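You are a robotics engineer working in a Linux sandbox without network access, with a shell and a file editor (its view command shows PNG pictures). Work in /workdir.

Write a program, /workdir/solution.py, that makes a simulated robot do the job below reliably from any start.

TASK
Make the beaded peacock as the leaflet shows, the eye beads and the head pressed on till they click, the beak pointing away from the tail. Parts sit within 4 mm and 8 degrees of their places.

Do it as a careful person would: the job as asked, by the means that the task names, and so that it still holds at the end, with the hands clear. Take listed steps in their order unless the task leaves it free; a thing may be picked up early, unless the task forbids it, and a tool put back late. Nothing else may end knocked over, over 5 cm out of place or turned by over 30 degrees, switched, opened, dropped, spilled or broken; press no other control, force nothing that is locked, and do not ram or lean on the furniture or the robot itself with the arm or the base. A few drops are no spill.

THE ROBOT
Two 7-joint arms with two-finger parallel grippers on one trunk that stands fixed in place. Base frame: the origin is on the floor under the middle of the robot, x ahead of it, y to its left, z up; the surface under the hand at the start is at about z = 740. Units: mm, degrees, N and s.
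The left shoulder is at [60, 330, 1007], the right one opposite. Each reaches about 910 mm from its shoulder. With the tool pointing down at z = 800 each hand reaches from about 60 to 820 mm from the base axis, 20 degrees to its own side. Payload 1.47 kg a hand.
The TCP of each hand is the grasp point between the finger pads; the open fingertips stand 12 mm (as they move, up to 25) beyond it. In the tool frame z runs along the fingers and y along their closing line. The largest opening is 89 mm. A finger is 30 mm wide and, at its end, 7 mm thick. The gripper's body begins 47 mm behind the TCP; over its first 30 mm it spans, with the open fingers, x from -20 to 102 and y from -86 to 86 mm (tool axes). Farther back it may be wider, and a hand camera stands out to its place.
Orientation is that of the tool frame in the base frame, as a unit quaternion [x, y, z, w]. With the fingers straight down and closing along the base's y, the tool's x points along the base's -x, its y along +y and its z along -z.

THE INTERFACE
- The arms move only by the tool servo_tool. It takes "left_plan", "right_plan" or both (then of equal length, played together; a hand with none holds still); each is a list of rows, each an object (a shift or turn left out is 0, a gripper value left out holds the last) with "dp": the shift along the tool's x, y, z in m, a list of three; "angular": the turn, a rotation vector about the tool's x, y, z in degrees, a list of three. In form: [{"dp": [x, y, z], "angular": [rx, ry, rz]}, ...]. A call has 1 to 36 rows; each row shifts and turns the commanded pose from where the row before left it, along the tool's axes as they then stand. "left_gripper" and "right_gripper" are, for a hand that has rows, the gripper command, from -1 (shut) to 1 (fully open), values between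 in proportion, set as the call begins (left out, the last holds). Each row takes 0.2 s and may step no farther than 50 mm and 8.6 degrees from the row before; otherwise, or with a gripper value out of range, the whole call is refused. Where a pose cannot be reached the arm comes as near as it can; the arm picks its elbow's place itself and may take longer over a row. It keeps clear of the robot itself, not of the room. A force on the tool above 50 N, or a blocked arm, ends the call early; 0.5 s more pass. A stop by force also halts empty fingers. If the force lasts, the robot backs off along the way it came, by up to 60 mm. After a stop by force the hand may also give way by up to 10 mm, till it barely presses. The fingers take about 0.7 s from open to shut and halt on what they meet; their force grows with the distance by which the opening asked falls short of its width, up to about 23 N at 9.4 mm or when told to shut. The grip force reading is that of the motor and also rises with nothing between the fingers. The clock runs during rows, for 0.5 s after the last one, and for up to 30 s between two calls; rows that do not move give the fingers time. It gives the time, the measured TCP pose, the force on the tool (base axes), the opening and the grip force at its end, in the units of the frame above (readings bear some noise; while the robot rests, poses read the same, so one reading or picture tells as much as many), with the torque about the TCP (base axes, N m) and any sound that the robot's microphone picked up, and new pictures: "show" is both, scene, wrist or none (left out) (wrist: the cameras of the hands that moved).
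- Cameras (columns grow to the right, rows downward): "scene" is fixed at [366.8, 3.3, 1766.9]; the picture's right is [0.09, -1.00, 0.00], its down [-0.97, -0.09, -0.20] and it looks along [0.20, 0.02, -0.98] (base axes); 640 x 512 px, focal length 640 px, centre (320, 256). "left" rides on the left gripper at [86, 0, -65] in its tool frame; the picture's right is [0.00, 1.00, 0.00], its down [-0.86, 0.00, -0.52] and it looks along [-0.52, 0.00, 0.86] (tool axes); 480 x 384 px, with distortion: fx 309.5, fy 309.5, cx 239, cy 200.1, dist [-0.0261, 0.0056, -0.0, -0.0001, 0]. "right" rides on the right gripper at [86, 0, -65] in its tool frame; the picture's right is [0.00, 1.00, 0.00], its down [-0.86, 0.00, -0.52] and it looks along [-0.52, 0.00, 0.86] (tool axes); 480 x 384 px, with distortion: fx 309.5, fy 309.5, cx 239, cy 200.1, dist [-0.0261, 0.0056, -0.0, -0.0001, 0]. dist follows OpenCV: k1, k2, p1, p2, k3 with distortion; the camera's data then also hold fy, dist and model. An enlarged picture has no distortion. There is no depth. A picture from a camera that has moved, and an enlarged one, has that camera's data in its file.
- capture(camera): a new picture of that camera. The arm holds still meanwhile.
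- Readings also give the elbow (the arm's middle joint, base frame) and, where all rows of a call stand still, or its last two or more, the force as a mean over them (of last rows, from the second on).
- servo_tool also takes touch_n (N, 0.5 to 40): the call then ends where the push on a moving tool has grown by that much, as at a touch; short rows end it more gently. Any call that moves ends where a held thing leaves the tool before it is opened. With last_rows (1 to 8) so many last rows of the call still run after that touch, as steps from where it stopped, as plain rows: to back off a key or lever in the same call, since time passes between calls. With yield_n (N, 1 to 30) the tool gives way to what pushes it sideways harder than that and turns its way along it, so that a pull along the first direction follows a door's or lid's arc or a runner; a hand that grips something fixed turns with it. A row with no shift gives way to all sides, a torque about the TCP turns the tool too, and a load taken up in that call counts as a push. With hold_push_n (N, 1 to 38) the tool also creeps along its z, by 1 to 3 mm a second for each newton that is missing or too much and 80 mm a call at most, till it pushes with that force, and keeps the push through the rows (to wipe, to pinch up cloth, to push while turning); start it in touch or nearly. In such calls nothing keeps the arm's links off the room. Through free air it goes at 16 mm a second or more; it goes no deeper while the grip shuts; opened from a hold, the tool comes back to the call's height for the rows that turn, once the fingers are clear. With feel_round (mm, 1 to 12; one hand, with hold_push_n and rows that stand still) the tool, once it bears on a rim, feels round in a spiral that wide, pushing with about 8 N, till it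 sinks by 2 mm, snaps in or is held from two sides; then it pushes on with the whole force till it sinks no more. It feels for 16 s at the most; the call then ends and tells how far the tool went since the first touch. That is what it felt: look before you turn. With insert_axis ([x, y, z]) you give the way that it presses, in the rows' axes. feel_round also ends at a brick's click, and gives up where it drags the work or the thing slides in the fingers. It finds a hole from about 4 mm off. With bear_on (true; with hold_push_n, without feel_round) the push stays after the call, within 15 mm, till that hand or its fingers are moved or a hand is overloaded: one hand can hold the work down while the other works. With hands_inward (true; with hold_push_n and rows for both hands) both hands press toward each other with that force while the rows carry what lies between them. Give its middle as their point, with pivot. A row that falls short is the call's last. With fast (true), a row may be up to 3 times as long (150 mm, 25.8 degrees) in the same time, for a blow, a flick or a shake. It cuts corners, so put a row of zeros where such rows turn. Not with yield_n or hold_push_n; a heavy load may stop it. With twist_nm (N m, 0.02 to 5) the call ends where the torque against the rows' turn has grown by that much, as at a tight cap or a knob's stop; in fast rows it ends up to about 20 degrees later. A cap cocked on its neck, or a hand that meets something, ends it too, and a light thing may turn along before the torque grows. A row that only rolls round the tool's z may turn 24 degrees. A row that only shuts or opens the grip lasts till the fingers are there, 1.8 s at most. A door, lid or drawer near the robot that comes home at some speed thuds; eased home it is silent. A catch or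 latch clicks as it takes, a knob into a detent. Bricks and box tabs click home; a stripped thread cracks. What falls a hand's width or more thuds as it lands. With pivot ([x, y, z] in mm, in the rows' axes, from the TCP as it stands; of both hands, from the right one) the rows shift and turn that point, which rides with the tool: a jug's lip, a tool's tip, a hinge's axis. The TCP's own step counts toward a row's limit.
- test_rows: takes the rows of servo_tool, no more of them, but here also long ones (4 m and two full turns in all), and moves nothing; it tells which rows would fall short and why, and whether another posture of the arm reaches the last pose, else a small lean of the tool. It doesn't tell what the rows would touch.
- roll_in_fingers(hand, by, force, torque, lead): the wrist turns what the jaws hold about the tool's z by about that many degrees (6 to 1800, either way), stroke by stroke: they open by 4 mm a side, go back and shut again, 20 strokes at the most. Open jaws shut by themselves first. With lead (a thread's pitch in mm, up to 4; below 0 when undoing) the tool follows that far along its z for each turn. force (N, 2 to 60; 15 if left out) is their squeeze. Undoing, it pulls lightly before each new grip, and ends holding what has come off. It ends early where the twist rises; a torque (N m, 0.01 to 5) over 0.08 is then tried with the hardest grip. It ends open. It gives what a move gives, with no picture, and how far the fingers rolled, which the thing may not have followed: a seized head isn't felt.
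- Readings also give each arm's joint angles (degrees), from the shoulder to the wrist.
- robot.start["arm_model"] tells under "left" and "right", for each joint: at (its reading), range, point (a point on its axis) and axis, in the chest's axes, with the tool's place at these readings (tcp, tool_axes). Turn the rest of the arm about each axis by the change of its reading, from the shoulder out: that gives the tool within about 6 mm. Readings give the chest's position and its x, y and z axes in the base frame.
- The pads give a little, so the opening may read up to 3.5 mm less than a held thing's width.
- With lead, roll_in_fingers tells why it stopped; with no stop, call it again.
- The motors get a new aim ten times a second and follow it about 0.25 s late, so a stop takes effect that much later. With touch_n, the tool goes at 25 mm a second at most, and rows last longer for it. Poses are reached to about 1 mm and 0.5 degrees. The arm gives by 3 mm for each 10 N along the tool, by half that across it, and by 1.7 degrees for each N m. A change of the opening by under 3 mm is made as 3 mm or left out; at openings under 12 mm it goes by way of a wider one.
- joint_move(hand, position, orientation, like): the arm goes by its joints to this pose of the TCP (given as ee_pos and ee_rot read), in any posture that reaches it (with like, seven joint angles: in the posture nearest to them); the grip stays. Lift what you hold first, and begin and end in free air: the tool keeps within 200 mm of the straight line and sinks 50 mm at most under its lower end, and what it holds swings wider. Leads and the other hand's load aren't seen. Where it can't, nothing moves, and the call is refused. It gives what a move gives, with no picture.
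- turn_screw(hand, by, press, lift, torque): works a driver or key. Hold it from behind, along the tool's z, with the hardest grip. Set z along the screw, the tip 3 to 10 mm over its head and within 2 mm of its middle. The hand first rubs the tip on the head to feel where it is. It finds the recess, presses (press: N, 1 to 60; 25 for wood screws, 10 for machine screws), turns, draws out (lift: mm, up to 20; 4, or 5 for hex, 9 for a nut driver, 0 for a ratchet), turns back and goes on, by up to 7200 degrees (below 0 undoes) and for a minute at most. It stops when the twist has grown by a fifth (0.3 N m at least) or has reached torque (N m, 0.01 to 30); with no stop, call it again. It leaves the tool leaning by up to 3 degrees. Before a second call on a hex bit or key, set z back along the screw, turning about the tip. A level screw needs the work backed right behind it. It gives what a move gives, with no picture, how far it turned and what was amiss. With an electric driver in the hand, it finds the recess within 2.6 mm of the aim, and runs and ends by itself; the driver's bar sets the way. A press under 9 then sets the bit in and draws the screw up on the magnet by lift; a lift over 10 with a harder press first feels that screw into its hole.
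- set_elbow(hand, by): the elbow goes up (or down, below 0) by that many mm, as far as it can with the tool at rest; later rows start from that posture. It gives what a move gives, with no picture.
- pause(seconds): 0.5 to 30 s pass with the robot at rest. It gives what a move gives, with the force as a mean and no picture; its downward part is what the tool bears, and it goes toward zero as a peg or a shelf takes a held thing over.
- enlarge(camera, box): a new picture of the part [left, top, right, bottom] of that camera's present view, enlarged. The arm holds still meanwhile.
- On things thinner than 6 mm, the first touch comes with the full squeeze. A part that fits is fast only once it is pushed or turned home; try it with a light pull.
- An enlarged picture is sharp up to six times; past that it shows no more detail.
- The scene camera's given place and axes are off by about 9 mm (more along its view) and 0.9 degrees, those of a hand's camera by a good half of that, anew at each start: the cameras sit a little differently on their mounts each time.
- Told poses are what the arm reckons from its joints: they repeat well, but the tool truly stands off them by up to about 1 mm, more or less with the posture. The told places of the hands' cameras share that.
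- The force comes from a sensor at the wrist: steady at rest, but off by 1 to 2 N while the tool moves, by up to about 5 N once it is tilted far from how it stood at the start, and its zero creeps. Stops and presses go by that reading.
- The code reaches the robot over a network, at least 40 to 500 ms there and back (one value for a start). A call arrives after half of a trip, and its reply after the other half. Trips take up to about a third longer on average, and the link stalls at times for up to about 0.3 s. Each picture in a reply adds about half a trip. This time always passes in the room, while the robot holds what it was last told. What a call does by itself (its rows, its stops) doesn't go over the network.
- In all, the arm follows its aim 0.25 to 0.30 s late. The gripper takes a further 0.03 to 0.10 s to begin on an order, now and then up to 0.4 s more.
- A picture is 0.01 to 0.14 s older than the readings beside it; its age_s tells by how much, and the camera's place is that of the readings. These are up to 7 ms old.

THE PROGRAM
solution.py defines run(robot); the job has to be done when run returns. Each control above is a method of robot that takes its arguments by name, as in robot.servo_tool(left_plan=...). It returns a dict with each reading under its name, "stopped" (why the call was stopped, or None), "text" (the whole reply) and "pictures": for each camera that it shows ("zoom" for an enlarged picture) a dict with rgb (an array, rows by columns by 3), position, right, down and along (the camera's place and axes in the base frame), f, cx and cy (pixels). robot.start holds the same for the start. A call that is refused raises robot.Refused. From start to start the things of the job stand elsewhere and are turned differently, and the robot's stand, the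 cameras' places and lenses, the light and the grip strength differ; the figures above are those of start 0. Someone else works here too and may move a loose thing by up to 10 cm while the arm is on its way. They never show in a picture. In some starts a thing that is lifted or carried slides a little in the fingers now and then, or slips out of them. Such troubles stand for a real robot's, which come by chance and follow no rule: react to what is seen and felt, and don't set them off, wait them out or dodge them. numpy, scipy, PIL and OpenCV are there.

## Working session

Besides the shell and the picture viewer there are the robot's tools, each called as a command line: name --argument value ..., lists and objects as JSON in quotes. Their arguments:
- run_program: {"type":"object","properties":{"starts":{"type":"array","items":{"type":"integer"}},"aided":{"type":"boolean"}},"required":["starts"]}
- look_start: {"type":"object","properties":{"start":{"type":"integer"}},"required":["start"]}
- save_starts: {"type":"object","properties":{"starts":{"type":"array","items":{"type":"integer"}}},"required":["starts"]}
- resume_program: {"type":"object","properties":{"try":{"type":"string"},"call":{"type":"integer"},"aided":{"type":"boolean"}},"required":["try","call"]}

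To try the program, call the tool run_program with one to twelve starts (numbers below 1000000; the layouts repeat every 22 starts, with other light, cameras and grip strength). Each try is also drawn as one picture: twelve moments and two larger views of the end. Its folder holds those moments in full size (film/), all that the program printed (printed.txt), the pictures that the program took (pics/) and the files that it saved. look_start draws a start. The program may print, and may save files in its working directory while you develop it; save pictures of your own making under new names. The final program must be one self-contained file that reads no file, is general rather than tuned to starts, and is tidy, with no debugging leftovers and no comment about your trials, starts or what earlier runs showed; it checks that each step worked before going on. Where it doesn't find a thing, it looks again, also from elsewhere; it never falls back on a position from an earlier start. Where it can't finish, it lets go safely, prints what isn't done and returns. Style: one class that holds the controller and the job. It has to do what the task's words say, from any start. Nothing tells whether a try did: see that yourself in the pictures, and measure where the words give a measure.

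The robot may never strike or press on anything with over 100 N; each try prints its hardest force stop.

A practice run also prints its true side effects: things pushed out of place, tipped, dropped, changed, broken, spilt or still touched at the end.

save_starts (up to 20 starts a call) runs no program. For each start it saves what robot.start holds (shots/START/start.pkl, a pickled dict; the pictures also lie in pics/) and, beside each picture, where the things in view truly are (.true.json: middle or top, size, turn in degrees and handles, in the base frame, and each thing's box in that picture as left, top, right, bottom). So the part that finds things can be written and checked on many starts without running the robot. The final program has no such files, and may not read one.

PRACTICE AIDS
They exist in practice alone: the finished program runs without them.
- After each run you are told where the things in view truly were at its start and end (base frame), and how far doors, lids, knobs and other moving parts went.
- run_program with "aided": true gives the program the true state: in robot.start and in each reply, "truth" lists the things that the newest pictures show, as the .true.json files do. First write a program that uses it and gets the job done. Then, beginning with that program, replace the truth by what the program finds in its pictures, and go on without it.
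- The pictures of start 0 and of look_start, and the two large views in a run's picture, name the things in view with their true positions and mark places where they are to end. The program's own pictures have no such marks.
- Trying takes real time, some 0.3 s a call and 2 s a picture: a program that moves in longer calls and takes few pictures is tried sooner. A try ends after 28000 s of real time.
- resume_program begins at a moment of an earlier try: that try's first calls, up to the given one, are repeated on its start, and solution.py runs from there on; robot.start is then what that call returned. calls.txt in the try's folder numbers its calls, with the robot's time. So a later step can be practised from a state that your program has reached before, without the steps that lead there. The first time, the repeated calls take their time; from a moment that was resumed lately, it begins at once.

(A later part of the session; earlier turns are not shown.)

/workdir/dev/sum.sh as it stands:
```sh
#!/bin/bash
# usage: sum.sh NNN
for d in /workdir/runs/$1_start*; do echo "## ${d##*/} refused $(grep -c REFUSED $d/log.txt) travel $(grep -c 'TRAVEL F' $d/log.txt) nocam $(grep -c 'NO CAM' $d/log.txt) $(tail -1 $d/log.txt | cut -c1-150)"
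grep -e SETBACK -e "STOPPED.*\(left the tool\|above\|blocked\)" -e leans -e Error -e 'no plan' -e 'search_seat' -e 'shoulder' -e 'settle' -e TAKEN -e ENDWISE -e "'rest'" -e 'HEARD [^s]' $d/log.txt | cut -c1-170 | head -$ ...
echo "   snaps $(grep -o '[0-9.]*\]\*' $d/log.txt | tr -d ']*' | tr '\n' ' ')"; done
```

run_program --starts '[66,67,69,71,74,77,80,82]'

```text
start 66: the program ran to its end; ended at 2621 s after 1167 calls; force stops 0; side effects: none; picture: runs/027_start66/film.png
truly, at the start (base frame, mm): peacock plinth middle [594.0, -12.0, 785.0], turned 174.0 degrees; quill middle [681.0, 365.0, 799.0], turned 90.0 degrees; quill middle [681.0, 323.0, 799.0], turned 90.0 degrees; large teal silk bead middle [525.0, 296.0, 757.0], turned -87.0 degrees; quill middle [681.0, 281.0, 799.0], turned 90.0 degrees; quill middle [682.0, 239.0, 799.0], turned 90.0 degrees; large teal silk bead middle [534.0, 201.0, 757.0], turned -27.0 degrees; quill middle [682.0, 197.0, 799.0], turned 90.0 degrees; lapis body bead middle [594.0, -360.0, 761.0], turned 177.0 degrees; eye bead middle [743.0, -199.0, 753.0], turned 21.0 degrees; eye bead middle [596.0, -225.0, 762.0], turned 80.0 degrees; eye bead middle [737.0, -234.0, 753.0], turned 55.0 degrees; eye bead middle [668.0, -296.0, 762.0], turned 85.0 degrees; eye bead middle [521.0, -235.0, 753.0], turned 10.0 degrees; peacock head middle [608.0, -147.0, 760.0], turned 159.0 degrees; polishing cloth middle [580.0, 600.0, 758.0], its own corners [[632.0, 676.0, 741.0], [581.0, 683.0, 748.0], [557.0, 506.0, 741.0], [662.0, 587.0, 753.0]], 29% lying open
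truly, at the end (base frame, mm): peacock plinth middle [594.0, -12.0, 785.0], turned 174.0 degrees; quill middle [639.0, -44.0, 826.0], turned 74.0 degrees; large teal silk bead middle [556.0, -33.0, 858.0], turned 77.0 degrees; quill middle [617.0, -40.0, 841.0], turned 83.0 degrees; large navy silk bead middle [653.0, -46.0, 839.0], turned 146.0 degrees; quill middle [564.0, -35.0, 841.0], turned -82.0 degrees; large teal silk bead middle [625.0, -41.0, 858.0], turned -24.0 degrees; quill middle [591.0, -38.0, 846.0], turned 97.0 degrees; large navy silk bead middle [591.0, -38.0, 865.0], turned 82.0 degrees; lapis body bead middle [594.0, -360.0, 761.0], turned 177.0 degrees; eye bead middle [641.0, -41.0, 894.0], turned 160.0 degrees; eye bead middle [694.0, -43.0, 753.0], turned -66.0 degrees; eye bead middle [541.0, -32.0, 894.0], turned 11.0 degrees; eye bead middle [502.0, -27.0, 866.0], turned 26.0 degrees; eye bead middle [680.0, -49.0, 866.0], turned 153.0 degrees; peacock head middle [608.0, -147.0, 760.0], turned 159.0 degrees
Not done: eye 3, body, head

start 67: the program ran to its end; ended at 1567 s after 897 calls; force stops 0; side effects: none; picture: runs/027_start67/film.png
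truly, at the start (base frame, mm): peacock plinth middle [616.0, -7.0, 785.0], turned -64.0 degrees; quill middle [681.0, 315.0, 799.0], turned 90.0 degrees; large navy silk bead middle [652.0, 127.0, 766.0], turned -81.0 degrees; quill middle [682.0, 273.0, 799.0], turned 90.0 degrees; large teal silk bead middle [727.0, 306.0, 757.0], turned 62.0 degrees; quill middle [682.0, 231.0, 799.0], turned 90.0 degrees; large navy silk bead middle [651.0, 257.0, 766.0], turned 28.0 degrees; quill middle [682.0, 189.0, 799.0], turned 90.0 degrees; large teal silk bead middle [566.0, 140.0, 766.0], turned -13.0 degrees; quill middle [682.0, 147.0, 799.0], turned 90.0 degrees; large navy silk bead middle [605.0, 195.0, 766.0], turned 54.0 degrees; lapis body bead middle [538.0, -411.0, 761.0], turned 149.0 degrees; eye bead middle [657.0, -229.0, 762.0], turned 21.0 degrees; eye bead middle [738.0, -242.0, 753.0], turned -13.0 degrees; eye bead middle [638.0, -309.0, 762.0], turned 51.0 degrees; eye bead middle [596.0, -197.0, 762.0], turned -59.0 degrees
truly, at the end (base frame, mm): peacock plinth middle [616.0, -7.0, 785.0], turned -64.0 degrees; quill middle [618.0, 48.0, 826.0], turned 95.0 degrees; large navy silk bead middle [668.0, -51.0, 839.0], turned -138.0 degrees; quill middle [661.0, -38.0, 826.0], turned 37.0 degrees; large teal silk bead middle [654.0, -27.0, 858.0], turned 4.0 degrees; quill middle [627.0, 28.0, 841.0], turned -39.0 degrees; large navy silk bead middle [639.0, 3.0, 865.0], turned 140.0 degrees; quill middle [651.0, -19.0, 841.0], turned 154.0 degrees; large teal silk bead middle [624.0, 36.0, 858.0], turned 106.0 degrees; quill middle [639.0, 4.0, 846.0], turned 72.0 degrees; large navy silk bead middle [611.0, 60.0, 839.0], turned -33.0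 degrees; lapis body bead middle [595.0, -18.0, 797.0], turned 64.0 degrees; eye bead middle [680.0, -76.0, 866.0], turned 85.0 degrees; eye bead middle [598.0, 85.0, 866.0], turned -42.0 degrees; eye bead middle [617.0, 49.0, 894.0], turned -136.0 degrees; eye bead middle [638.0, 3.0, 904.0], turned -142.0 degrees
The peacock is complete.

start 69: the program ran to its end; ended at 1618 s after 930 calls; force stops 0; side effects: none; picture: runs/027_start69/film.png
truly, at the start (base frame, mm): peacock plinth middle [604.0, 23.0, 785.0], turned -21.0 degrees; quill middle [682.0, 365.0, 799.0], turned 90.0 degrees; large navy silk bead middle [555.0, 179.0, 766.0], turned -6.0 degrees; quill middle [682.0, 323.0, 799.0], turned 90.0 degrees; large teal silk bead middle [630.0, 217.0, 766.0], turned -1.0 degrees; quill middle [682.0, 281.0, 799.0], turned 90.0 degrees; large navy silk bead middle [513.0, 277.0, 757.0], turned -139.0 degrees; quill middle [682.0, 239.0, 799.0], turned 90.0 degrees; large teal silk bead middle [707.0, 161.0, 757.0], turned 34.0 degrees; quill middle [682.0, 197.0, 799.0], turned 90.0 degrees; large navy silk bead middle [754.0, 343.0, 757.0], turned -2.0 degrees; lapis body bead middle [536.0, -355.0, 761.0], turned 64.0 degrees; eye bead middle [619.0, -163.0, 762.0], turned -5.0 degrees; eye bead middle [651.0, -260.0, 762.0], turned 79.0 degrees; eye bead middle [732.0, -187.0, 754.0], turned 48.0 degrees; eye bead middle [491.0, -216.0, 753.0], turned -29.0 degrees
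truly, at the end (base frame, mm): peacock plinth middle [604.0, 23.0, 785.0], turned -21.0 degrees; large navy silk bead middle [671.0, 24.0, 839.0], turned 11.0 degrees; quill middle [568.0, 64.0, 826.0], turned 59.0 degrees; large teal silk bead middle [581.0, 60.0, 858.0], turned -2.0 degrees; quill middle [588.0, 57.0, 841.0], turned 55.0 degrees; large navy silk bead middle [555.0, 69.0, 839.0], turned -127.0 degrees; quill middle [638.0, 38.0, 841.0], turned 82.0 degrees; large teal silk bead middle [646.0, 35.0, 858.0], turned 98.0 degrees; quill middle [614.0, 47.0, 846.0], turned 87.0 degrees; large navy silk bead middle [615.0, 47.0, 865.0], turned -76.0 degrees; lapis body bead middle [595.0, 1.0, 797.0], turned -97.0 degrees; eye bead middle [660.0, 30.0, 894.0], turned -151.0 degrees; eye bead middle [567.0, 66.0, 894.0], turned -69.0 degrees; eye bead middle [529.0, 79.0, 866.0], turned -31.0 degrees; eye bead middle [697.0, 14.0, 866.0], turned -84.0 degrees; eye bead middle [615.0, 46.0, 904.0], turned 169.0 degrees
The peacock is complete.

start 71: the program ran to its end; ended at 1531 s after 915 calls; force stops 0; side effects: none; picture: runs/027_start71/film.png
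truly, at the start (base frame, mm): peacock plinth middle [600.0, -5.0, 785.0], turned 11.0 degrees; quill middle [681.0, 365.0, 799.0], turned 90.0 degrees; large navy silk bead middle [558.0, 404.0, 757.0], turned -128.0 degrees; quill middle [681.0, 323.0, 799.0], turned 90.0 degrees; large teal silk bead middle [526.0, 264.0, 757.0], turned -2.0 degrees; quill middle [681.0, 281.0, 799.0], turned 90.0 degrees; large navy silk bead middle [630.0, 202.0, 766.0], turned 162.0 degrees; quill middle [682.0, 239.0, 799.0], turned 90.0 degrees; large teal silk bead middle [622.0, 374.0, 766.0], turned 105.0 degrees; quill middle [682.0, 197.0, 799.0], turned 90.0 degrees; large navy silk bead middle [549.0, 330.0, 766.0], turned -115.0 degrees; lapis body bead middle [545.0, -336.0, 759.0], turned -36.0 degrees; eye bead middle [648.0, -162.0, 762.0], turned -124.0 degrees; eye bead middle [680.0, -210.0, 769.0], turned 90.0 degrees; eye bead middle [753.0, -300.0, 753.0], turned -53.0 degrees; eye bead middle [738.0, -232.0, 753.0], turned 50.0 degrees
truly, at the end (base frame, mm): peacock plinth middle [600.0, -5.0, 785.0], turned 11.0 degrees; quill middle [642.0, 30.0, 826.0], turned 91.0 degrees; large navy silk bead middle [656.0, 33.0, 839.0], turned 131.0 degrees; quill middle [547.0, 12.0, 826.0], turned -90.0 degrees; large teal silk bead middle [561.0, 13.0, 858.0], turned -179.0 degrees; quill middle [569.0, 15.0, 841.0], turned -82.0 degrees; large navy silk bead middle [594.0, 20.0, 865.0], turned 168.0 degrees; quill middle [621.0, 26.0, 841.0], turned 115.0 degrees; large teal silk bead middle [629.0, 28.0, 858.0], turned -49.0 degrees; quill middle [594.0, 20.0, 846.0], turned -64.0 degrees; large navy silk bead middle [533.0, 10.0, 839.0], turned 63.0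 degrees; lapis body bead middle [604.0, -29.0, 797.0], turned 53.0 degrees; eye bead middle [683.0, 39.0, 866.0], turned 179.0 degrees; eye bead middle [506.0, 5.0, 866.0], turned 28.0 degrees; eye bead middle [592.0, 19.0, 904.0], turned -62.0 degrees; eye bead middle [546.0, 10.0, 894.0], turned -66.0 degrees
The peacock is complete.

start 74: the program ran to its end; ended at 1763 s after 882 calls; force stops 0; side effects: none; picture: runs/027_start74/film.png
truly, at the start (base frame, mm): peacock plinth middle [690.0, 1.0, 785.0], turned 169.0 degrees; quill middle [731.0, 315.0, 799.0], turned 90.0 degrees; large navy silk bead middle [653.0, 312.0, 766.0], turned 144.0 degrees; quill middle [732.0, 273.0, 799.0], turned 90.0 degrees; large teal silk bead middle [571.0, 190.0, 757.0], turned 32.0 degrees; quill middle [732.0, 231.0, 799.0], turned 90.0 degrees; large navy silk bead middle [582.0, 247.0, 757.0], turned 31.0 degrees; quill middle [732.0, 189.0, 799.0], turned 90.0 degrees; large teal silk bead middle [689.0, 150.0, 766.0], turned -65.0 degrees; quill middle [732.0, 147.0, 799.0], turned 90.0 degrees; large navy silk bead middle [778.0, 249.0, 757.0], turned 150.0 degrees; lapis body bead middle [560.0, -406.0, 761.0], turned 3.0 degrees; eye bead middle [796.0, -186.0, 753.0], turned 7.0 degrees; eye bead middle [656.0, -310.0, 762.0], turned -160.0 degrees; eye bead middle [797.0, -348.0, 753.0], turned -105.0 degrees; eye bead middle [744.0, -235.0, 762.0], turned 86.0 degrees
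truly, at the end (base frame, mm): peacock plinth middle [690.0, 1.0, 785.0], turned 169.0 degrees; quill middle [732.0, -33.0, 826.0], turned 44.0 degrees; large navy silk bead middle [623.0, -13.0, 839.0], turned 175.0 degrees; quill middle [637.0, -16.0, 826.0], turned 5.0 degrees; large teal silk bead middle [719.0, -31.0, 858.0], turned 36.0 degrees; quill middle [711.0, -29.0, 841.0], turned 87.0 degrees; large navy silk bead middle [746.0, -36.0, 839.0], turned 138.0 degrees; quill middle [658.0, -19.0, 841.0], turned -115.0 degrees; large teal silk bead middle [650.0, -18.0, 858.0], turned -63.0 degrees; quill middle [686.0, -25.0, 846.0], turned 91.0 degrees; large navy silk bead middle [686.0, -26.0, 865.0], turned 145.0 degrees; lapis body bead middle [694.0, 24.0, 797.0], turned -159.0 degrees; eye bead middle [773.0, -41.0, 866.0], turned 13.0 degrees; eye bead middle [596.0, -8.0, 866.0], turned -7.0 degrees; eye bead middle [687.0, -26.0, 904.0], turned 169.0 degrees; eye bead middle [734.0, -33.0, 894.0], turned -156.0 degrees
The peacock is complete.

start 77: the program ran to its end; ended at 1308 s after 744 calls; force stops 0; side effects: none; picture: runs/027_start77/film.png
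truly, at the start (base frame, mm): peacock plinth middle [573.0, 50.0, 785.0], turned 119.0 degrees; quill middle [631.0, 365.0, 799.0], turned 90.0 degrees; large navy silk bead middle [555.0, 401.0, 757.0], turned -2.0 degrees; quill middle [631.0, 323.0, 799.0], turned 90.0 degrees; large teal silk bead middle [696.0, 263.0, 757.0], turned -41.0 degrees; quill middle [631.0, 281.0, 799.0], turned 90.0 degrees; large navy silk bead middle [581.0, 274.0, 766.0], turned -167.0 degrees; quill middle [632.0, 239.0, 799.0], turned 90.0 degrees; large teal silk bead middle [598.0, 401.0, 757.0], turned -156.0 degrees; quill middle [632.0, 197.0, 799.0], turned 90.0 degrees; large navy silk bead middle [463.0, 254.0, 757.0], turned 104.0 degrees; lapis body bead middle [423.0, -331.0, 761.0], turned 50.0 degrees; eye bead middle [621.0, -200.0, 762.0], turned -108.0 degrees; eye bead middle [595.0, -272.0, 762.0], turned -101.0 degrees; eye bead middle [693.0, -142.0, 753.0], turned 166.0 degrees; eye bead middle [479.0, -221.0, 753.0], turned 85.0 degrees
truly, at the end (base frame, mm): peacock plinth middle [573.0, 50.0, 785.0], turned 119.0 degrees; quill middle [527.0, 79.0, 826.0], turned 40.0 degrees; large navy silk bead middle [520.0, 92.0, 839.0], turned -148.0 degrees; quill middle [575.0, -4.0, 826.0], turned 32.0 degrees; large teal silk bead middle [533.0, 68.0, 858.0], turned -103.0 degrees; quill middle [564.0, 14.0, 841.0], turned 23.0 degrees; large navy silk bead middle [553.0, 38.0, 865.0], turned 151.0 degrees; quill middle [537.0, 60.0, 841.0], turned -32.0 degrees; large teal silk bead middle [568.0, 7.0, 858.0], turned -117.0 degrees; quill middle [552.0, 38.0, 846.0], turned 45.0 degrees; large navy silk bead middle [582.0, -17.0, 839.0], turned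 170.0 degrees; lapis body bead middle [594.0, 62.0, 797.0], turned 17.0 degrees; eye bead middle [576.0, -6.0, 894.0], turned 127.0 degrees; eye bead middle [507.0, 116.0, 866.0], turned -80.0 degrees; eye bead middle [526.0, 80.0, 894.0], turned -107.0 degrees; eye bead middle [553.0, 38.0, 904.0], turned -149.0 degrees
The peacock is complete.

start 80: the program ran to its end; ended at 1645 s after 859 calls; force stops 0; side effects: none; picture: runs/027_start80/film.png
truly, at the start (base frame, mm): peacock plinth middle [631.0, 22.0, 785.0], turned -108.0 degrees; quill middle [731.0, 365.0, 799.0], turned 90.0 degrees; large navy silk bead middle [620.0, 403.0, 757.0], turned -43.0 degrees; quill middle [731.0, 323.0, 799.0], turned 90.0 degrees; large teal silk bead middle [574.0, 254.0, 757.0], turned -127.0 degrees; quill middle [731.0, 281.0, 799.0], turned 90.0 degrees; large navy silk bead middle [817.0, 296.0, 757.0], turned 65.0 degrees; quill middle [732.0, 239.0, 799.0], turned 90.0 degrees; large teal silk bead middle [695.0, 145.0, 749.0], turned -177.0 degrees; quill middle [732.0, 197.0, 799.0], turned 90.0 degrees; large navy silk bead middle [691.0, 221.0, 766.0], turned 170.0 degrees; lapis body bead middle [641.0, -383.0, 761.0], turned 128.0 degrees; eye bead middle [800.0, -228.0, 753.0], turned -79.0 degrees; eye bead middle [755.0, -141.0, 762.0], turned -115.0 degrees; eye bead middle [705.0, -261.0, 762.0], turned 130.0 degrees; eye bead middle [579.0, -147.0, 753.0], turned 102.0 degrees
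truly, at the end (base frame, mm): peacock plinth middle [631.0, 22.0, 785.0], turned -108.0 degrees; quill middle [641.0, -31.0, 826.0], turned -7.0 degrees; large navy silk bead middle [675.0, 74.0, 839.0], turned 122.0 degrees; quill middle [671.0, 60.0, 826.0], turned 173.0 degrees; large teal silk bead middle [666.0, 48.0, 858.0], turned -52.0 degrees; quill middle [664.0, 40.0, 841.0], turned 167.0 degrees; large navy silk bead middle [656.0, 13.0, 865.0], turned 143.0 degrees; quill middle [647.0, -11.0, 841.0], turned -24.0 degrees; large teal silk bead middle [644.0, -18.0, 858.0], turned 106.0 degrees; quill middle [656.0, 14.0, 846.0], turned -5.0 degrees; large navy silk bead middle [637.0, -45.0, 839.0], turned 119.0 degrees; lapis body bead middle [608.0, 29.0, 797.0], turned -131.0 degrees; eye bead middle [684.0, 100.0, 866.0], turned 173.0 degrees; eye bead middle [629.0, -71.0, 866.0], turned 94.0 degrees; eye bead middle [639.0, -32.0, 894.0], turned 111.0 degrees; eye bead middle [656.0, 12.0, 904.0], turned 179.0 degrees
The peacock is complete.

start 82: the program ran to its end; ended at 1593 s after 959 calls; force stops 0; side effects: none; picture: runs/027_start82/film.png
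truly, at the start (base frame, mm): peacock plinth middle [581.0, -101.0, 785.0], turned 0.0 degrees; quill middle [682.0, 265.0, 799.0], turned 90.0 degrees; large navy silk bead middle [544.0, 340.0, 757.0], turned 8.0 degrees; quill middle [682.0, 223.0, 799.0], turned 90.0 degrees; large teal silk bead middle [763.0, 164.0, 757.0], turned -165.0 degrees; quill middle [682.0, 181.0, 799.0], turned 90.0 degrees; large navy silk bead middle [751.0, 223.0, 757.0], turned 157.0 degrees; quill middle [682.0, 139.0, 799.0], turned 90.0 degrees; large teal silk bead middle [586.0, 49.0, 749.0], turned -174.0 degrees; quill middle [682.0, 97.0, 799.0], turned 90.0 degrees; large navy silk bead middle [556.0, 136.0, 766.0], turned 138.0 degrees; lapis body bead middle [521.0, -378.0, 761.0], turned -119.0 degrees; eye bead middle [741.0, -280.0, 753.0], turned -28.0 degrees; eye bead middle [585.0, -331.0, 762.0], turned 19.0 degrees; eye bead middle [520.0, -306.0, 753.0], turned -167.0 degrees; eye bead middle [767.0, -370.0, 753.0], turned 62.0 degrees
truly, at the end (base frame, mm): peacock plinth middle [581.0, -101.0, 785.0], turned 0.0 degrees; quill middle [533.0, -75.0, 826.0], turned -56.0 degrees; large navy silk bead middle [519.0, -76.0, 839.0], turned -74.0 degrees; quill middle [630.0, -75.0, 826.0], turned 99.0 degrees; large teal silk bead middle [547.0, -74.0, 858.0], turned 29.0 degrees; quill middle [555.0, -75.0, 841.0], turned -76.0 degrees; large navy silk bead middle [581.0, -76.0, 865.0], turned -125.0 degrees; quill middle [608.0, -75.0, 841.0], turned 104.0 degrees; large teal silk bead middle [616.0, -74.0, 858.0], turned 12.0 degrees; quill middle [581.0, -76.0, 846.0], turned 105.0 degrees; large navy silk bead middle [644.0, -75.0, 839.0],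 turned -86.0 degrees; lapis body bead middle [581.0, -125.0, 797.0], turned 179.0 degrees; eye bead middle [632.0, -74.0, 894.0], turned 164.0 degrees; eye bead middle [531.0, -74.0, 894.0], turned -78.0 degrees; eye bead middle [492.0, -76.0, 866.0], turned -53.0 degrees; eye bead middle [671.0, -74.0, 866.0], turned 88.0 degrees
The peacock is complete.
```

```bash
cd /workdir; dev/sum.sh 027 16
```

```text
## 027_start66 refused 1 travel 4 nocam 0 1167  2621 end cpu 458 MB 269 [('eye', 2), ('body', None), ('head', None)]
 212   476 SETBACK quill 3 the quill does not sit right
 212   476 settle quill 3
 372   817 STOPPED joint_move stopped (left hand): the held thing left the tool; the commanded pose is now the measured one
 372   817 HEARD thud
 372   819 SETBACK teal 1 the teal has left the fingers
 431   940 == plan teal 3 left cost 19.2 [626.6, 80.0, 749.9] up 0.01 slant 90 h 0 w 34.6 gc 5.5 ('rest', [420.0, 20.0, 749.2], 'up 0.0') cpu 6
 442   969 ENDWISE
 522  1123 == plan eye 4 right cost 10.7 [668.8, -296.0, 762.6] up 0.00 slant 90 h 0 w 40.7 gc 3.4 ('rest', [420.0, 20.0, 753.6], 'up 0.0') cpu 8
 532  1156 ENDWISE
 587  1270 STOPPED joint_move stopped (right hand): the held thing left the tool; the commanded pose is now the measured one
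 587  1272 SETBACK eye 1 the eye has left the fingers
 631  1373 search_fingers 0.69 against 0.56 [-0.4, -0.3, -0.0] TAKEN
 686  1466 == no plan eye 2
 686  1466 SETBACK eye 2 no eye can be brought to its place
 715  1530 == no plan eye 2
 715  1530 SETBACK eye 2 no eye can be brought to its place
   snaps 16.4 16.9 15.9 14.6 
## 027_start67 refused 2 travel 3 nocam 0  897  1567 end cpu 269 MB 268 []
 153   292 SETBACK quill 1 the quill is no longer there
 442   808 SETBACK eye 0 the eye needs another grasp
 442   808 == plan eye 0 right cost 9.8 [738.5, -241.8, 754.0] up -0.24 slant 105 h -3 w 27.2 gc 1.3 ('rest', [440.0, 0.0, 753.6], 'up 0.0') cpu 9
 502   919 == plan eye 4 right cost 10.6 [656.5, -228.4, 763.1] up -0.03 slant 90 h 0 w 40.7 gc 3.4 ('rest', [440.0, 0.0, 753.6], 'up 0.0') cpu 9
 514   950 ENDWISE
 605  1089 SETBACK eye 3 the hand did not get there
 700  1232 leans [1.6, -0.3, 0.3, 0.1, 1.0] in-plane [-2.9, -2.9, 0.6, 2.5, 3.1] agree [0.85, 0.75, 0.45, 0.55, 0.54, 0.69] [616.1, -6.9, 740.0] -63.4 4 o052
 720  1265 leans [-0.5, 0.2, 0.4, 0.1, 0.9] in-plane [-2.9, -2.6, 0.7, 2.7, 3.3] agree [0.84, 0.76, 0.46, 0.57, 0.53, 0.67] [616.1, -7.2, 739.7] -63.3 4 o054
 738  1300 search_fingers 0.63 against 0.48 [-0.7, 0.4, -1.0] TAKEN
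 752  1317 == plan head None right cost 13.1 [602.2, -248.1, 757.8] up -0.00 slant 60 h -4 w 15.4 gc 3.0 ('rest', [440.0, 0.0, 770.0], 'up 1.0') cpu 11
 850  1482 leans [-2.3, -0.4, 3.0, -0.9, 1.7] in-plane [-3.0, -2.6, 1.3, 2.9, 3.3] agree [0.77, 0.74, 0.46, 0.55, 0.52, 0.67] [616.1, -7.0, 740.3] -63.4 4 o063
 896  1564 leans [-1.3, -0.5, -2.1, -1.1, 0.3] in-plane [-2.9, -2.6, 1.2, 2.2, 3.0] agree [0.79, 0.75, 0.45, 0.55, 0.56, 0.69] [616.3, -7.2, 739.9] -63.4 4 o067
   snaps 15.3 15.1 13.8 16.3 16.5 7.6 
## 027_start69 refused 1 travel 5 nocam 1  930  1618 end cpu 273 MB 248 []
 266   462 SETBACK navy 2 the navy is no longer there
 293   507 == no plan navy 2
 304   541 SETBACK navy 2 the navy had to be drawn into the open
 509   887 == plan eye 1 right cost 11.6 [650.7, -260.6, 762.9] up -0.01 slant 90 h 0 w 40.7 gc 3.4 ('rest', [400.0, 0.0, 753.6], 'up 0.0') cpu 10
 519   915 ENDWISE
 656  1128 leans [-0.9, -1.4, -2.1, 2.7, -2.1] in-plane [-3.5, -3.7, 2.0, 2.6, 2.9] agree [0.7, 0.68, 0.52, 0.5, 0.55, 0.68] [603.3, 22.8, 740.1] -21.3 4 o050
 695  1195 leans [-0.7, -1.3, -2.1, 0.3, -1.1] in-plane [-3.6, -3.6, 2.4, 2.9, 3.1] agree [0.71, 0.69, 0.54, 0.51, 0.49, 0.64] [603.7, 22.6, 740.0] -21.3 4 o054
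 724  1246 leans [-0.7, -0.7, 0.7, 0.1, -0.9] in-plane [-3.4, -3.2, 3.0, 2.7, 3.2] agree [0.73, 0.68, 0.52, 0.52, 0.5, 0.66] [603.3, 22.5, 739.8] -21.3 4 o057
 752  1292 == no plan head None
 761  1319 SETBACK head None the head had to be drawn into the open
 788  1363 == plan head None right cost 20.1 [756.8, -245.5, 748.9] up 0.01 slant 90 h -8 w 17.1 gc 0.4 ('rest', [400.0, 0.0, 748.7], 'up 0.0') cpu 10
 803  1409 == plan head None right cost 12.2 [401.0, 0.0, 748.7] up -0.00 slant 60 h -4 w 15.4 gc 3.0 ('rest', [400.0, 0.0, 770.0], 'up 1.0') cpu 10
 898  1560 leans [-1.2, -2.5, 0.5, 1.1, -2.5] in-plane [-3.3, -3.8, 3.0, 2.9, 3.2] agree [0.65, 0.69, 0.48, 0.55, 0.51, 0.67] [603.6, 23.1, 740.1] -21.3 4 o069
 929  1614 leans [-1.3, 0.8, 0.4, 1.1, -0.4] in-plane [-3.5, -3.4, 3.0, 2.8, 3.5] agree [0.67, 0.69, 0.5, 0.54, 0.49, 0.59] [603.5, 23.1, 739.9] -21.3 4 o072
   snaps 16.4 16.6 14.2 15.8 14.7 11.8 
## 027_start71 refused 0 travel 10 nocam 1  915  1531 end cpu 248 MB 263 []
 534   884 == plan eye 3 right cost 11.5 [589.7, -188.5, 762.4] up -0.05 slant 90 h 0 w 40.7 gc 3.4 ('rest', [400.0, 0.0, 753.6], 'up 0.0') cpu 7
 545   910 ENDWISE
 647  1069 leans [2.3, -0.7, -0.2, -2.3, 2.0] in-plane [-3.3, -2.8, -2.6, 2.4, 2.6] agree [0.73, 0.7, 0.45, 0.56, 0.56, 0.7] [600.5, -5.7, 739.8] 11.0 4 o048
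 690  1140 leans [0.8, -0.7, -0.2, 0.8, 1.1] in-plane [-3.5, -2.7, -2.6, 2.7, 2.8] agree [0.73, 0.71, 0.51, 0.54, 0.52, 0.72] [600.6, -5.2, 739.6] 11.0 4 o052
 717  1193 == plan head None left cost 13.7 [535.8, -169.4, 753.5] up -0.26 slant 45 h 0 w 14.7 gc 3.0 ('rest', [400.0, 0.0, 770.0], 'up 1.0') cpu 12
 819  1367 leans [2.2, -0.8, -0.4, -1.7, 1.8] in-plane [-3.1, -3.3, -2.6, 2.8, 3.0] agree [0.68, 0.73, 0.53, 0.51, 0.59, 0.7] [600.6, -5.8, 739.7] 11.0 4 o061
 855  1427 leans [2.0, -0.8, -0.5, -1.6, 1.2] in-plane [-3.4, -3.3, -2.6, 2.8, 3.2] agree [0.67, 0.72, 0.48, 0.55, 0.59, 0.71] [600.9, -5.0, 739.5] 11.0 4 o064
 880  1470 leans [2.1, -1.0, -0.6, -1.9, 1.0] in-plane [-3.2, -3.0, -2.3, 2.8, 3.1] agree [0.69, 0.7, 0.46, 0.51, 0.58, 0.69] [600.3, -5.7, 739.4] 10.9 4 o066
 913  1526 leans [1.3, -1.0, -0.6, 0.7, 1.1] in-plane [-3.7, -3.6, -2.8, 2.6, 2.8] agree [0.67, 0.72, 0.51, 0.54, 0.54, 0.68] [601.1, -5.0, 739.4] 11.0 4 o069
   snaps 17.4 15.7 14.9 17.7 15.3 9.0 
## 027_start74 refused 0 travel 5 nocam 0  882  1763 end cpu 271 MB 267 []
 254   528 SETBACK navy 0 the navy has shifted in the fingers
 254   528 SETBACK navy 0 the part cannot be placed in this grip
 510  1024 == plan eye 1 right cost 11.3 [744.0, -235.3, 762.9] up 0.01 slant 90 h 0 w 40.7 gc 3.4 ('rest', [440.0, 0.0, 753.6], 'up 0.0') cpu 8
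 519  1053 ENDWISE
 663  1322 leans [-2.5, -2.4, -2.6, -2.2, -1.5] in-plane [-2.6, -2.7, -1.5, 2.7, 3.7] agree [0.76, 0.68, 0.51, 0.53, 0.55, 0.74] [690.3, 1.2, 740.2] 168.9 4 o051
 731  1454 leans [-1.0, -1.0, -0.2, 0.3, -0.0] in-plane [-2.8, -2.9, -1.9, 2.8, 3.2] agree [0.77, 0.71, 0.55, 0.55, 0.58, 0.75] [690.0, 1.0, 740.0] 168.9 4 o057
 731  1454 == plan body None right cost 6.1 [560.5, -407.0, 760.9] up 1.00 slant 0 h 0 w 37.8 gc 0.2 ('rest', [440.0, 0.0, 761.3], 'up 1.0') cpu 9
 768  1538 search_fingers 0.70 against 0.52 [-0.9, -0.3, -0.4] TAKEN
 837  1672 leans [-2.4, -2.3, -1.8, 0.2, 1.0] in-plane [-2.8, -2.7, -2.6, 2.8, 3.4] agree [0.71, 0.71, 0.49, 0.52, 0.51, 0.77] [689.5, 1.4, 740.4] 169.0 4 o066
 880  1757 leans [-1.3, -1.0, 0.5, -0.0, 1.4] in-plane [-2.9, -2.8, -2.4, 2.7, 3.4] agree [0.72, 0.69, 0.54, 0.56, 0.59, 0.77] [689.5, 1.5, 740.2] 169.0 4 o070
   snaps 16.3 18.2 15.8 15.6 14.9 7.9 
## 027_start77 refused 1 travel 3 nocam 0  744  1308 end cpu 199 MB 229 []
 395   673 == plan eye 4 right cost 10.6 [595.1, -271.7, 763.2] up 0.01 slant 90 h 0 w 40.7 gc 3.4 ('rest', [440.0, -20.0, 753.6], 'up 0.0') cpu 9
 406   702 ENDWISE
 596  1021 leans [-0.4, -1.2, 0.3, 0.8, -2.1] in-plane [-3.2, -2.5, 0.0, 2.7, 2.6] agree [0.87, 0.63, 0.55, 0.59, 0.66, 0.73] [572.7, 50.3, 740.3] 119.4 4 o048
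 617  1058 leans [-0.2, -1.0, 0.4, 0.9, 0.2] in-plane [-3.4, -2.7, 0.1, 2.6, 2.6] agree [0.88, 0.61, 0.52, 0.6, 0.65, 0.74] [573.0, 50.3, 740.0] 119.5 4 o050
 646  1115 == plan head None right cost 12.4 [690.9, -276.3, 749.0] up -0.00 slant 60 h -4 w 15.4 gc 3.0 ('rest', [440.0, -20.0, 770.0], 'up 1.0') cpu 10
 722  1266 leans [-0.7, -2.1, -2.8, 1.0, 0.0] in-plane [-3.5, -2.5, -0.6, 2.4, 2.7] agree [0.79, 0.65, 0.53, 0.58, 0.55, 0.75] [572.8, 50.5, 739.9] 119.5 4 o059
 743  1304 leans [-0.8, -0.5, -2.9, 0.9, -0.0] in-plane [-3.4, -2.8, -0.6, 2.4, 2.7] agree [0.81, 0.67, 0.51, 0.61, 0.56, 0.75] [572.6, 50.5, 739.6] 119.4 4 o061
   snaps 15.0 15.6 17.5 13.5 15.9 8.6 
## 027_start80 refused 1 travel 6 nocam 0  859  1645 end cpu 271 MB 265 []
 285   540 SETBACK quill 2 the quill did not go on
 380   721 SETBACK navy 2 the hand did not get there
 604  1121 == plan eye 3 right cost 11.5 [705.2, -260.2, 763.7] up -0.03 slant 90 h 0 w 40.7 gc 3.4 ('rest', [440.0, 0.0, 753.6], 'up 0.0') cpu 9
 614  1152 ENDWISE
 642  1211 search_fingers 0.60 against 0.50 [-1.0, 0.1, 0.7] TAKEN
 685  1286 search_fingers 0.66 against 0.57 [-0.1, 0.2, 0.6] TAKEN
 718  1337 leans [3.1, -0.1, 1.0, -1.4, 2.7] in-plane [-3.3, -2.8, 1.5, 2.3, 3.2] agree [0.74, 0.68, 0.47, 0.54, 0.59, 0.69] [630.7, 22.2, 739.8] -107.5 4 o049
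 755  1411 leans [0.5, -0.1, 1.4, -1.2, 0.2] in-plane [-3.5, -3.0, 1.8, 2.5, 3.4] agree [0.73, 0.66, 0.46, 0.5, 0.57, 0.7] [630.3, 22.0, 739.8] -107.6 4 o052
 784  1462 == plan head None right cost 14.8 [672.2, -199.6, 759.5] up 0.01 slant 90 h -8 w 17.1 gc 0.4 ('rest', [440.0, 0.0, 750.4], 'up 0.0') cpu 13
 792  1495 SETBACK head None the head needs another grasp
 792  1495 == plan head None right cost 18.9 [672.2, -199.6, 758.7] up 0.02 slant 90 h -8 w 17.1 gc 2.5 ('rest', [440.0, 0.0, 748.7], 'up 0.0') cpu 11
 857  1638 leans [0.8, -0.1, 1.3, -1.7, 0.2] in-plane [-3.5, -3.1, 1.9, 2.2, 3.1] agree [0.63, 0.66, 0.46, 0.54, 0.64, 0.73] [630.3, 22.1, 740.1] -107.5 4 o062
   snaps 15.6 16.4 16.4 16.4 17.2 8.5 
## 027_start82 refused 0 travel 10 nocam 0  959  1593 end cpu 283 MB 249 []
 332   538 search_fingers 0.64 against 0.54 [0.6, -0.1, 0.1] TAKEN
 455   724 STOPPED servo_tool stopped in row 10 (left hand): the arm was blocked (forearm on something outside); the commanded pose is now the measured one
 457   730 SETBACK eye 1 the fingers did not close on the eye
 489   788 STOPPED servo_tool stopped in row 10 (left hand): the arm was blocked (forearm on something outside); the commanded pose is now the measured one
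 491   794 SETBACK eye 1 the fingers did not close on the eye
 526   860 SETBACK eye 1 the fingers did not close on the eye
 550   898 == plan eye 1 right cost 11.4 [584.4, -331.3, 762.5] up -0.03 slant 90 h 0 w 40.7 gc 3.4 ('rest', [420.0, 20.0, 753.6], 'up 0.0') cpu 9
 557   922 ENDWISE
 689  1125 leans [3.2, 1.8, -1.6, 2.0, -0.1] in-plane [-2.9, -2.4, -0.3, 3.1, 3.3] agree [0.85, 0.69, 0.61, 0.56, 0.58, 0.74] [581.0, -101.5, 739.7] -0.1 4 o051
 723  1182 leans [0.2, 1.8, -1.7, 2.0, -0.1] in-plane [-2.9, -2.6, -0.5, 3.0, 3.1] agree [0.85, 0.64, 0.55, 0.56, 0.58, 0.72] [581.2, -101.5, 739.5] -0.1 4 o054
 756  1240 leans [0.2, 1.3, -1.8, 1.3, -0.2] in-plane [-2.8, -2.3, -0.5, 2.9, 3.2] agree [0.85, 0.68, 0.54, 0.55, 0.6, 0.73] [581.0, -101.5, 739.4] -0.1 4 o057
 779  1280 leans [0.2, 1.4, -1.8, 1.2, -0.3] in-plane [-2.7, -2.4, -0.5, 3.1, 3.3] agree [0.84, 0.67, 0.57, 0.56, 0.57, 0.72] [580.9, -101.1, 739.3] -0.1 4 o059
 796  1307 search_fingers 0.53 against 0.45 [-0.6, 0.2, -0.8] TAKEN
 805  1318 == plan head None right cost 12.7 [648.2, -317.0, 757.6] up 0.00 slant 60 h -4 w 15.4 gc 3.0 ('rest', [420.0, 20.0, 770.0], 'up 1.0') cpu 10
 839  1389 SETBACK head None the hand did not get there
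 839  1389 SETBACK head None the hand did not get there
   snaps 16.0 15.9 12.1 15.1 15.7 7.5 
```

View /workdir/runs/027_start66/film.png

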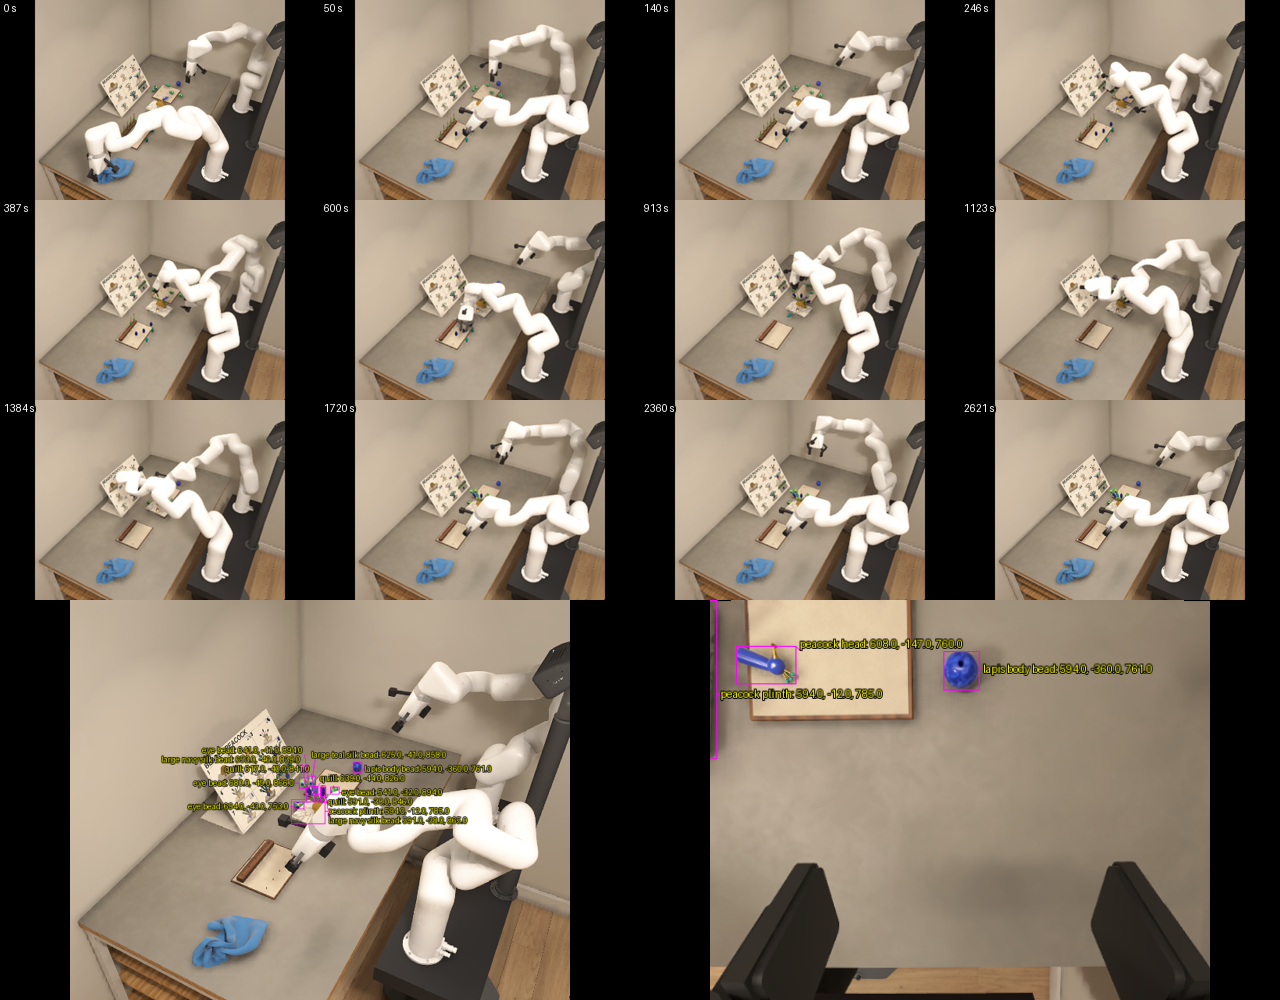

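```bash
cd /workdir && awk '$1>=440 && $1<=550' runs/027_start82/log.txt | cut -c1-330; awk '$1>=448 && $1<=458' runs/027_start82/calls.txt | cut -c1-260; echo; awk '$1>=570 && $1<=690' runs/027_start66/log.txt | grep -v -e thread -e push_home | cut -c1-300
```

```text
 442   706 push_home True opening 26.4 [-0.4 0.4 1.6] F[-0.3 0.5 6.8] | [0.4 0.0 1.4] F[-0.7 0.7 9.1] | [-0.0 -0.3 1.2] F[-0.4 0.5 11.6] | [-0.0 -0.1 1.1] F[-0.1 0.2 14.0] | [0.1 -0.2 0.9] F[-0.3 -0.3 15.9]* | [-0.6 0.8 0.3] F[0.0 0.5 9.0] | [-0.8 1.0 0.4] F[-0.6 1.9 3.5] | [-0.5 1.2 0.5] F[-0.6 1.2 1.2]
 447   710 confirm [-0.3, 2.1, 1.6] tilt 1.2  [85, 91] [106, 115] o036
 447   710 == plan eye 1 left cost 4.2 [584.1, -331.7, 762.8] up -0.07 slant 45 h -3 w 27.2 gc 0.7 None cpu 3
 453   723 check eye moved [-0.1, 0.4, 0.3] agree 0.93 of 122 o037
 455   724 STOPPED servo_tool stopped in row 10 (left hand): the arm was blocked (forearm on something outside); the commanded pose is now the measured one
 457   730 SETBACK eye 1 the fingers did not close on the eye
 457   730 survey
 481   767 feathers 0.62/149 0.80/238 0.60/122 0.75/278 0.67/159
 481   767 surveyed ([581.4, -100.9, 740.2], -0.3, 'agree 0.90') missing [] [('body', 521, -378, 761), ('eye', 682, -384, 763), ('eye', 584, -331, 763), ('eye', 741, -280, 754), ('head', 648, -317, 758)]
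 481   767 == plan eye 1 left cost 8.7 [584.1, -331.5, 762.5] up -0.04 slant 45 h -3 w 27.2 gc 0.7 None cpu 3
 487   785 check eye moved [0.2, 0.3, 0.1] agree 0.91 of 114 o038
 489   788 STOPPED servo_tool stopped in row 10 (left hand): the arm was blocked (forearm on something outside); the commanded pose is now the measured one
 491   794 SETBACK eye 1 the fingers did not close on the eye
 491   794 survey
 514   830 feathers 0.65/148 0.78/239 0.59/123 0.74/273 0.65/158
 514   830 surveyed ([581.8, -101.0, 740.1], -0.3, 'agree 0.88') missing [] [('body', 521, -378, 761), ('eye', 682, -384, 763), ('eye', 741, -280, 754), ('eye', 584, -331, 763), ('head', 648, -317, 758)]
 514   830 == plan eye 1 left cost 9.3 [584.4, -331.1, 762.8] up -0.01 slant 45 h -3 w 27.2 gc 3.0 None cpu 4
 522   853 check eye moved [0.5, 0.1, 0.0] agree 0.75 of 75 o039
 526   860 SETBACK eye 1 the fingers did not close on the eye
 526   860 survey
 550   898 feathers 0.63/146 0.79/239 0.64/122 0.74/275 0.68/158
 550   898 surveyed ([581.4, -100.6, 739.9], -0.3, 'agree 0.89') missing [] [('body', 521, -378, 761), ('eye', 683, -384, 762), ('eye', 741, -280, 753), ('eye', 584, -331, 763), ('head', 648, -317, 758)]
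 550   898 == plan eye 1 right cost 11.4 [584.4, -331.3, 762.5] up -0.03 slant 90 h 0 w 40.7 gc 3.4 ('rest', [420.0, 20.0, 753.6], 'up 0.0') cpu 9
448 715.3 s servo_tool
449 716.6 s servo_tool
450 718.5 s joint_move
451 720.3 s joint_move
452 722.7 s joint_move
453 722.8 s enlarge
454 724.3 s servo_tool
455 727.5 s servo_tool
456 728.9 s servo_tool
457 730.3 s servo_tool
458 732.5 s joint_move

 575  1242 confirm [1.3, 2.2, 1.2] tilt 1.4  [42, 94] [70, 112] o043
 575  1242 == plan eye 1 right cost 2.5 [596.6, -225.2, 762.6] up 0.01 slant 90 h -3 w 27.2 gc 0.4 None cpu 2
 582  1260 check eye moved [-0.1, 0.6, -0.1] agree 0.87 of 109 o044
 585  1268 took opening 26.4 of 27.2 grip 23.4
 587  1270 STOPPED joint_move stopped (right hand): the held thing left the tool; the commanded pose is now the measured one
 587  1272 TRAVEL FAILED right [633.8, -45.8, 920.0] at [643.9, -115.2, 893.5] q [26.4, 19.5, -6.4, 115.0, 10.9, 19.6, 9.4] want [40.5, 31.8, -2.3, 124.7, 35.3, -47.0, -7.3] stopped (right hand): the held thing left the tool; the commanded pose is now the measured one
 587  1272 SETBACK eye 1 the eye has left the fingers
 587  1272 survey
 613  1325 feathers 0.68/170 0.77/278 0.74/290 0.67/178 0.68/147
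 613  1325 surveyed ([594.3, -11.9, 740.4], 173.9, 'agree 0.91') missing [] [('body', 595, -360, 761), ('eye', 695, -43, 753), ('eye', 738, -234, 754), ('eye', 743, -199, 754), ('head', 607, -140, 758)]
 613  1325 == plan eye 1 right cost 10.4 [743.3, -198.9, 753.6] up -0.04 slant 60 h -3 w 27.2 gc 3.0 None cpu 4
 617  1342 check eye moved [-0.1, -0.1, -0.1] agree 0.75 of 102 o045
 620  1351 took opening 27.2 of 27.2 grip 24.2
 631  1373 search_fingers 0.69 against 0.56 [-0.4, -0.3, -0.0] TAKEN
 631  1373 sight grip [-0.5, -0.4, 0.9] [-3.6, 0.8, -1.9] mouth [-0.4, -1.8, 0.1] plinth [-0.9, 0.0, 0.1] doubt 0.71 [([24, 46, 73, 22], [62, 85, 90, 51]), ([29, 87, 94, 10], [47, 131, 154, 43]), ([106, 100, 39, 114], [138, 128, 51, 159])] o046
 642  1389 HEARD snap
 651  1401 confirm [1.9, -3.2, 0.9] tilt 2.1  [42, 69] [74, 96] o047
 651  1401 == plan eye 3 right cost 3.5 [737.5, -234.2, 753.8] up 0.02 slant 75 h -3 w 27.2 gc 0.7 None cpu 3
 658  1418 check eye moved [-0.1, -0.5, 0.3] agree 0.85 of 114 o048
 661  1426 took opening 26.4 of 27.2 grip 23.3
 672  1448 sight grip [-0.3, 0.2, 1.4] [-14.4, 5.0, -2.4] mouth [-0.1, -0.1, -0.1] plinth [0.6, 0.3, -0.0] doubt 0.71 [([42, 43, 50, 39], [84, 64, 72, 47]), ([94, 84, 109, 51], [134, 123, 149, 73]), ([0, 50, 38, 145], [0, 60, 54, 208])] o049
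 679  1457 HEARD snap
 686  1466 confirm [0.7, 2.8, 0.9] tilt 1.5  [73, 78] [104, 107] o050
 686  1466 == no plan eye 2
 686  1466 comb plan eye [695.4, -42.7, 753.5] None cpu 1
 686  1466 SETBACK eye 2 no eye can be brought to its place
 686  1466 survey
```

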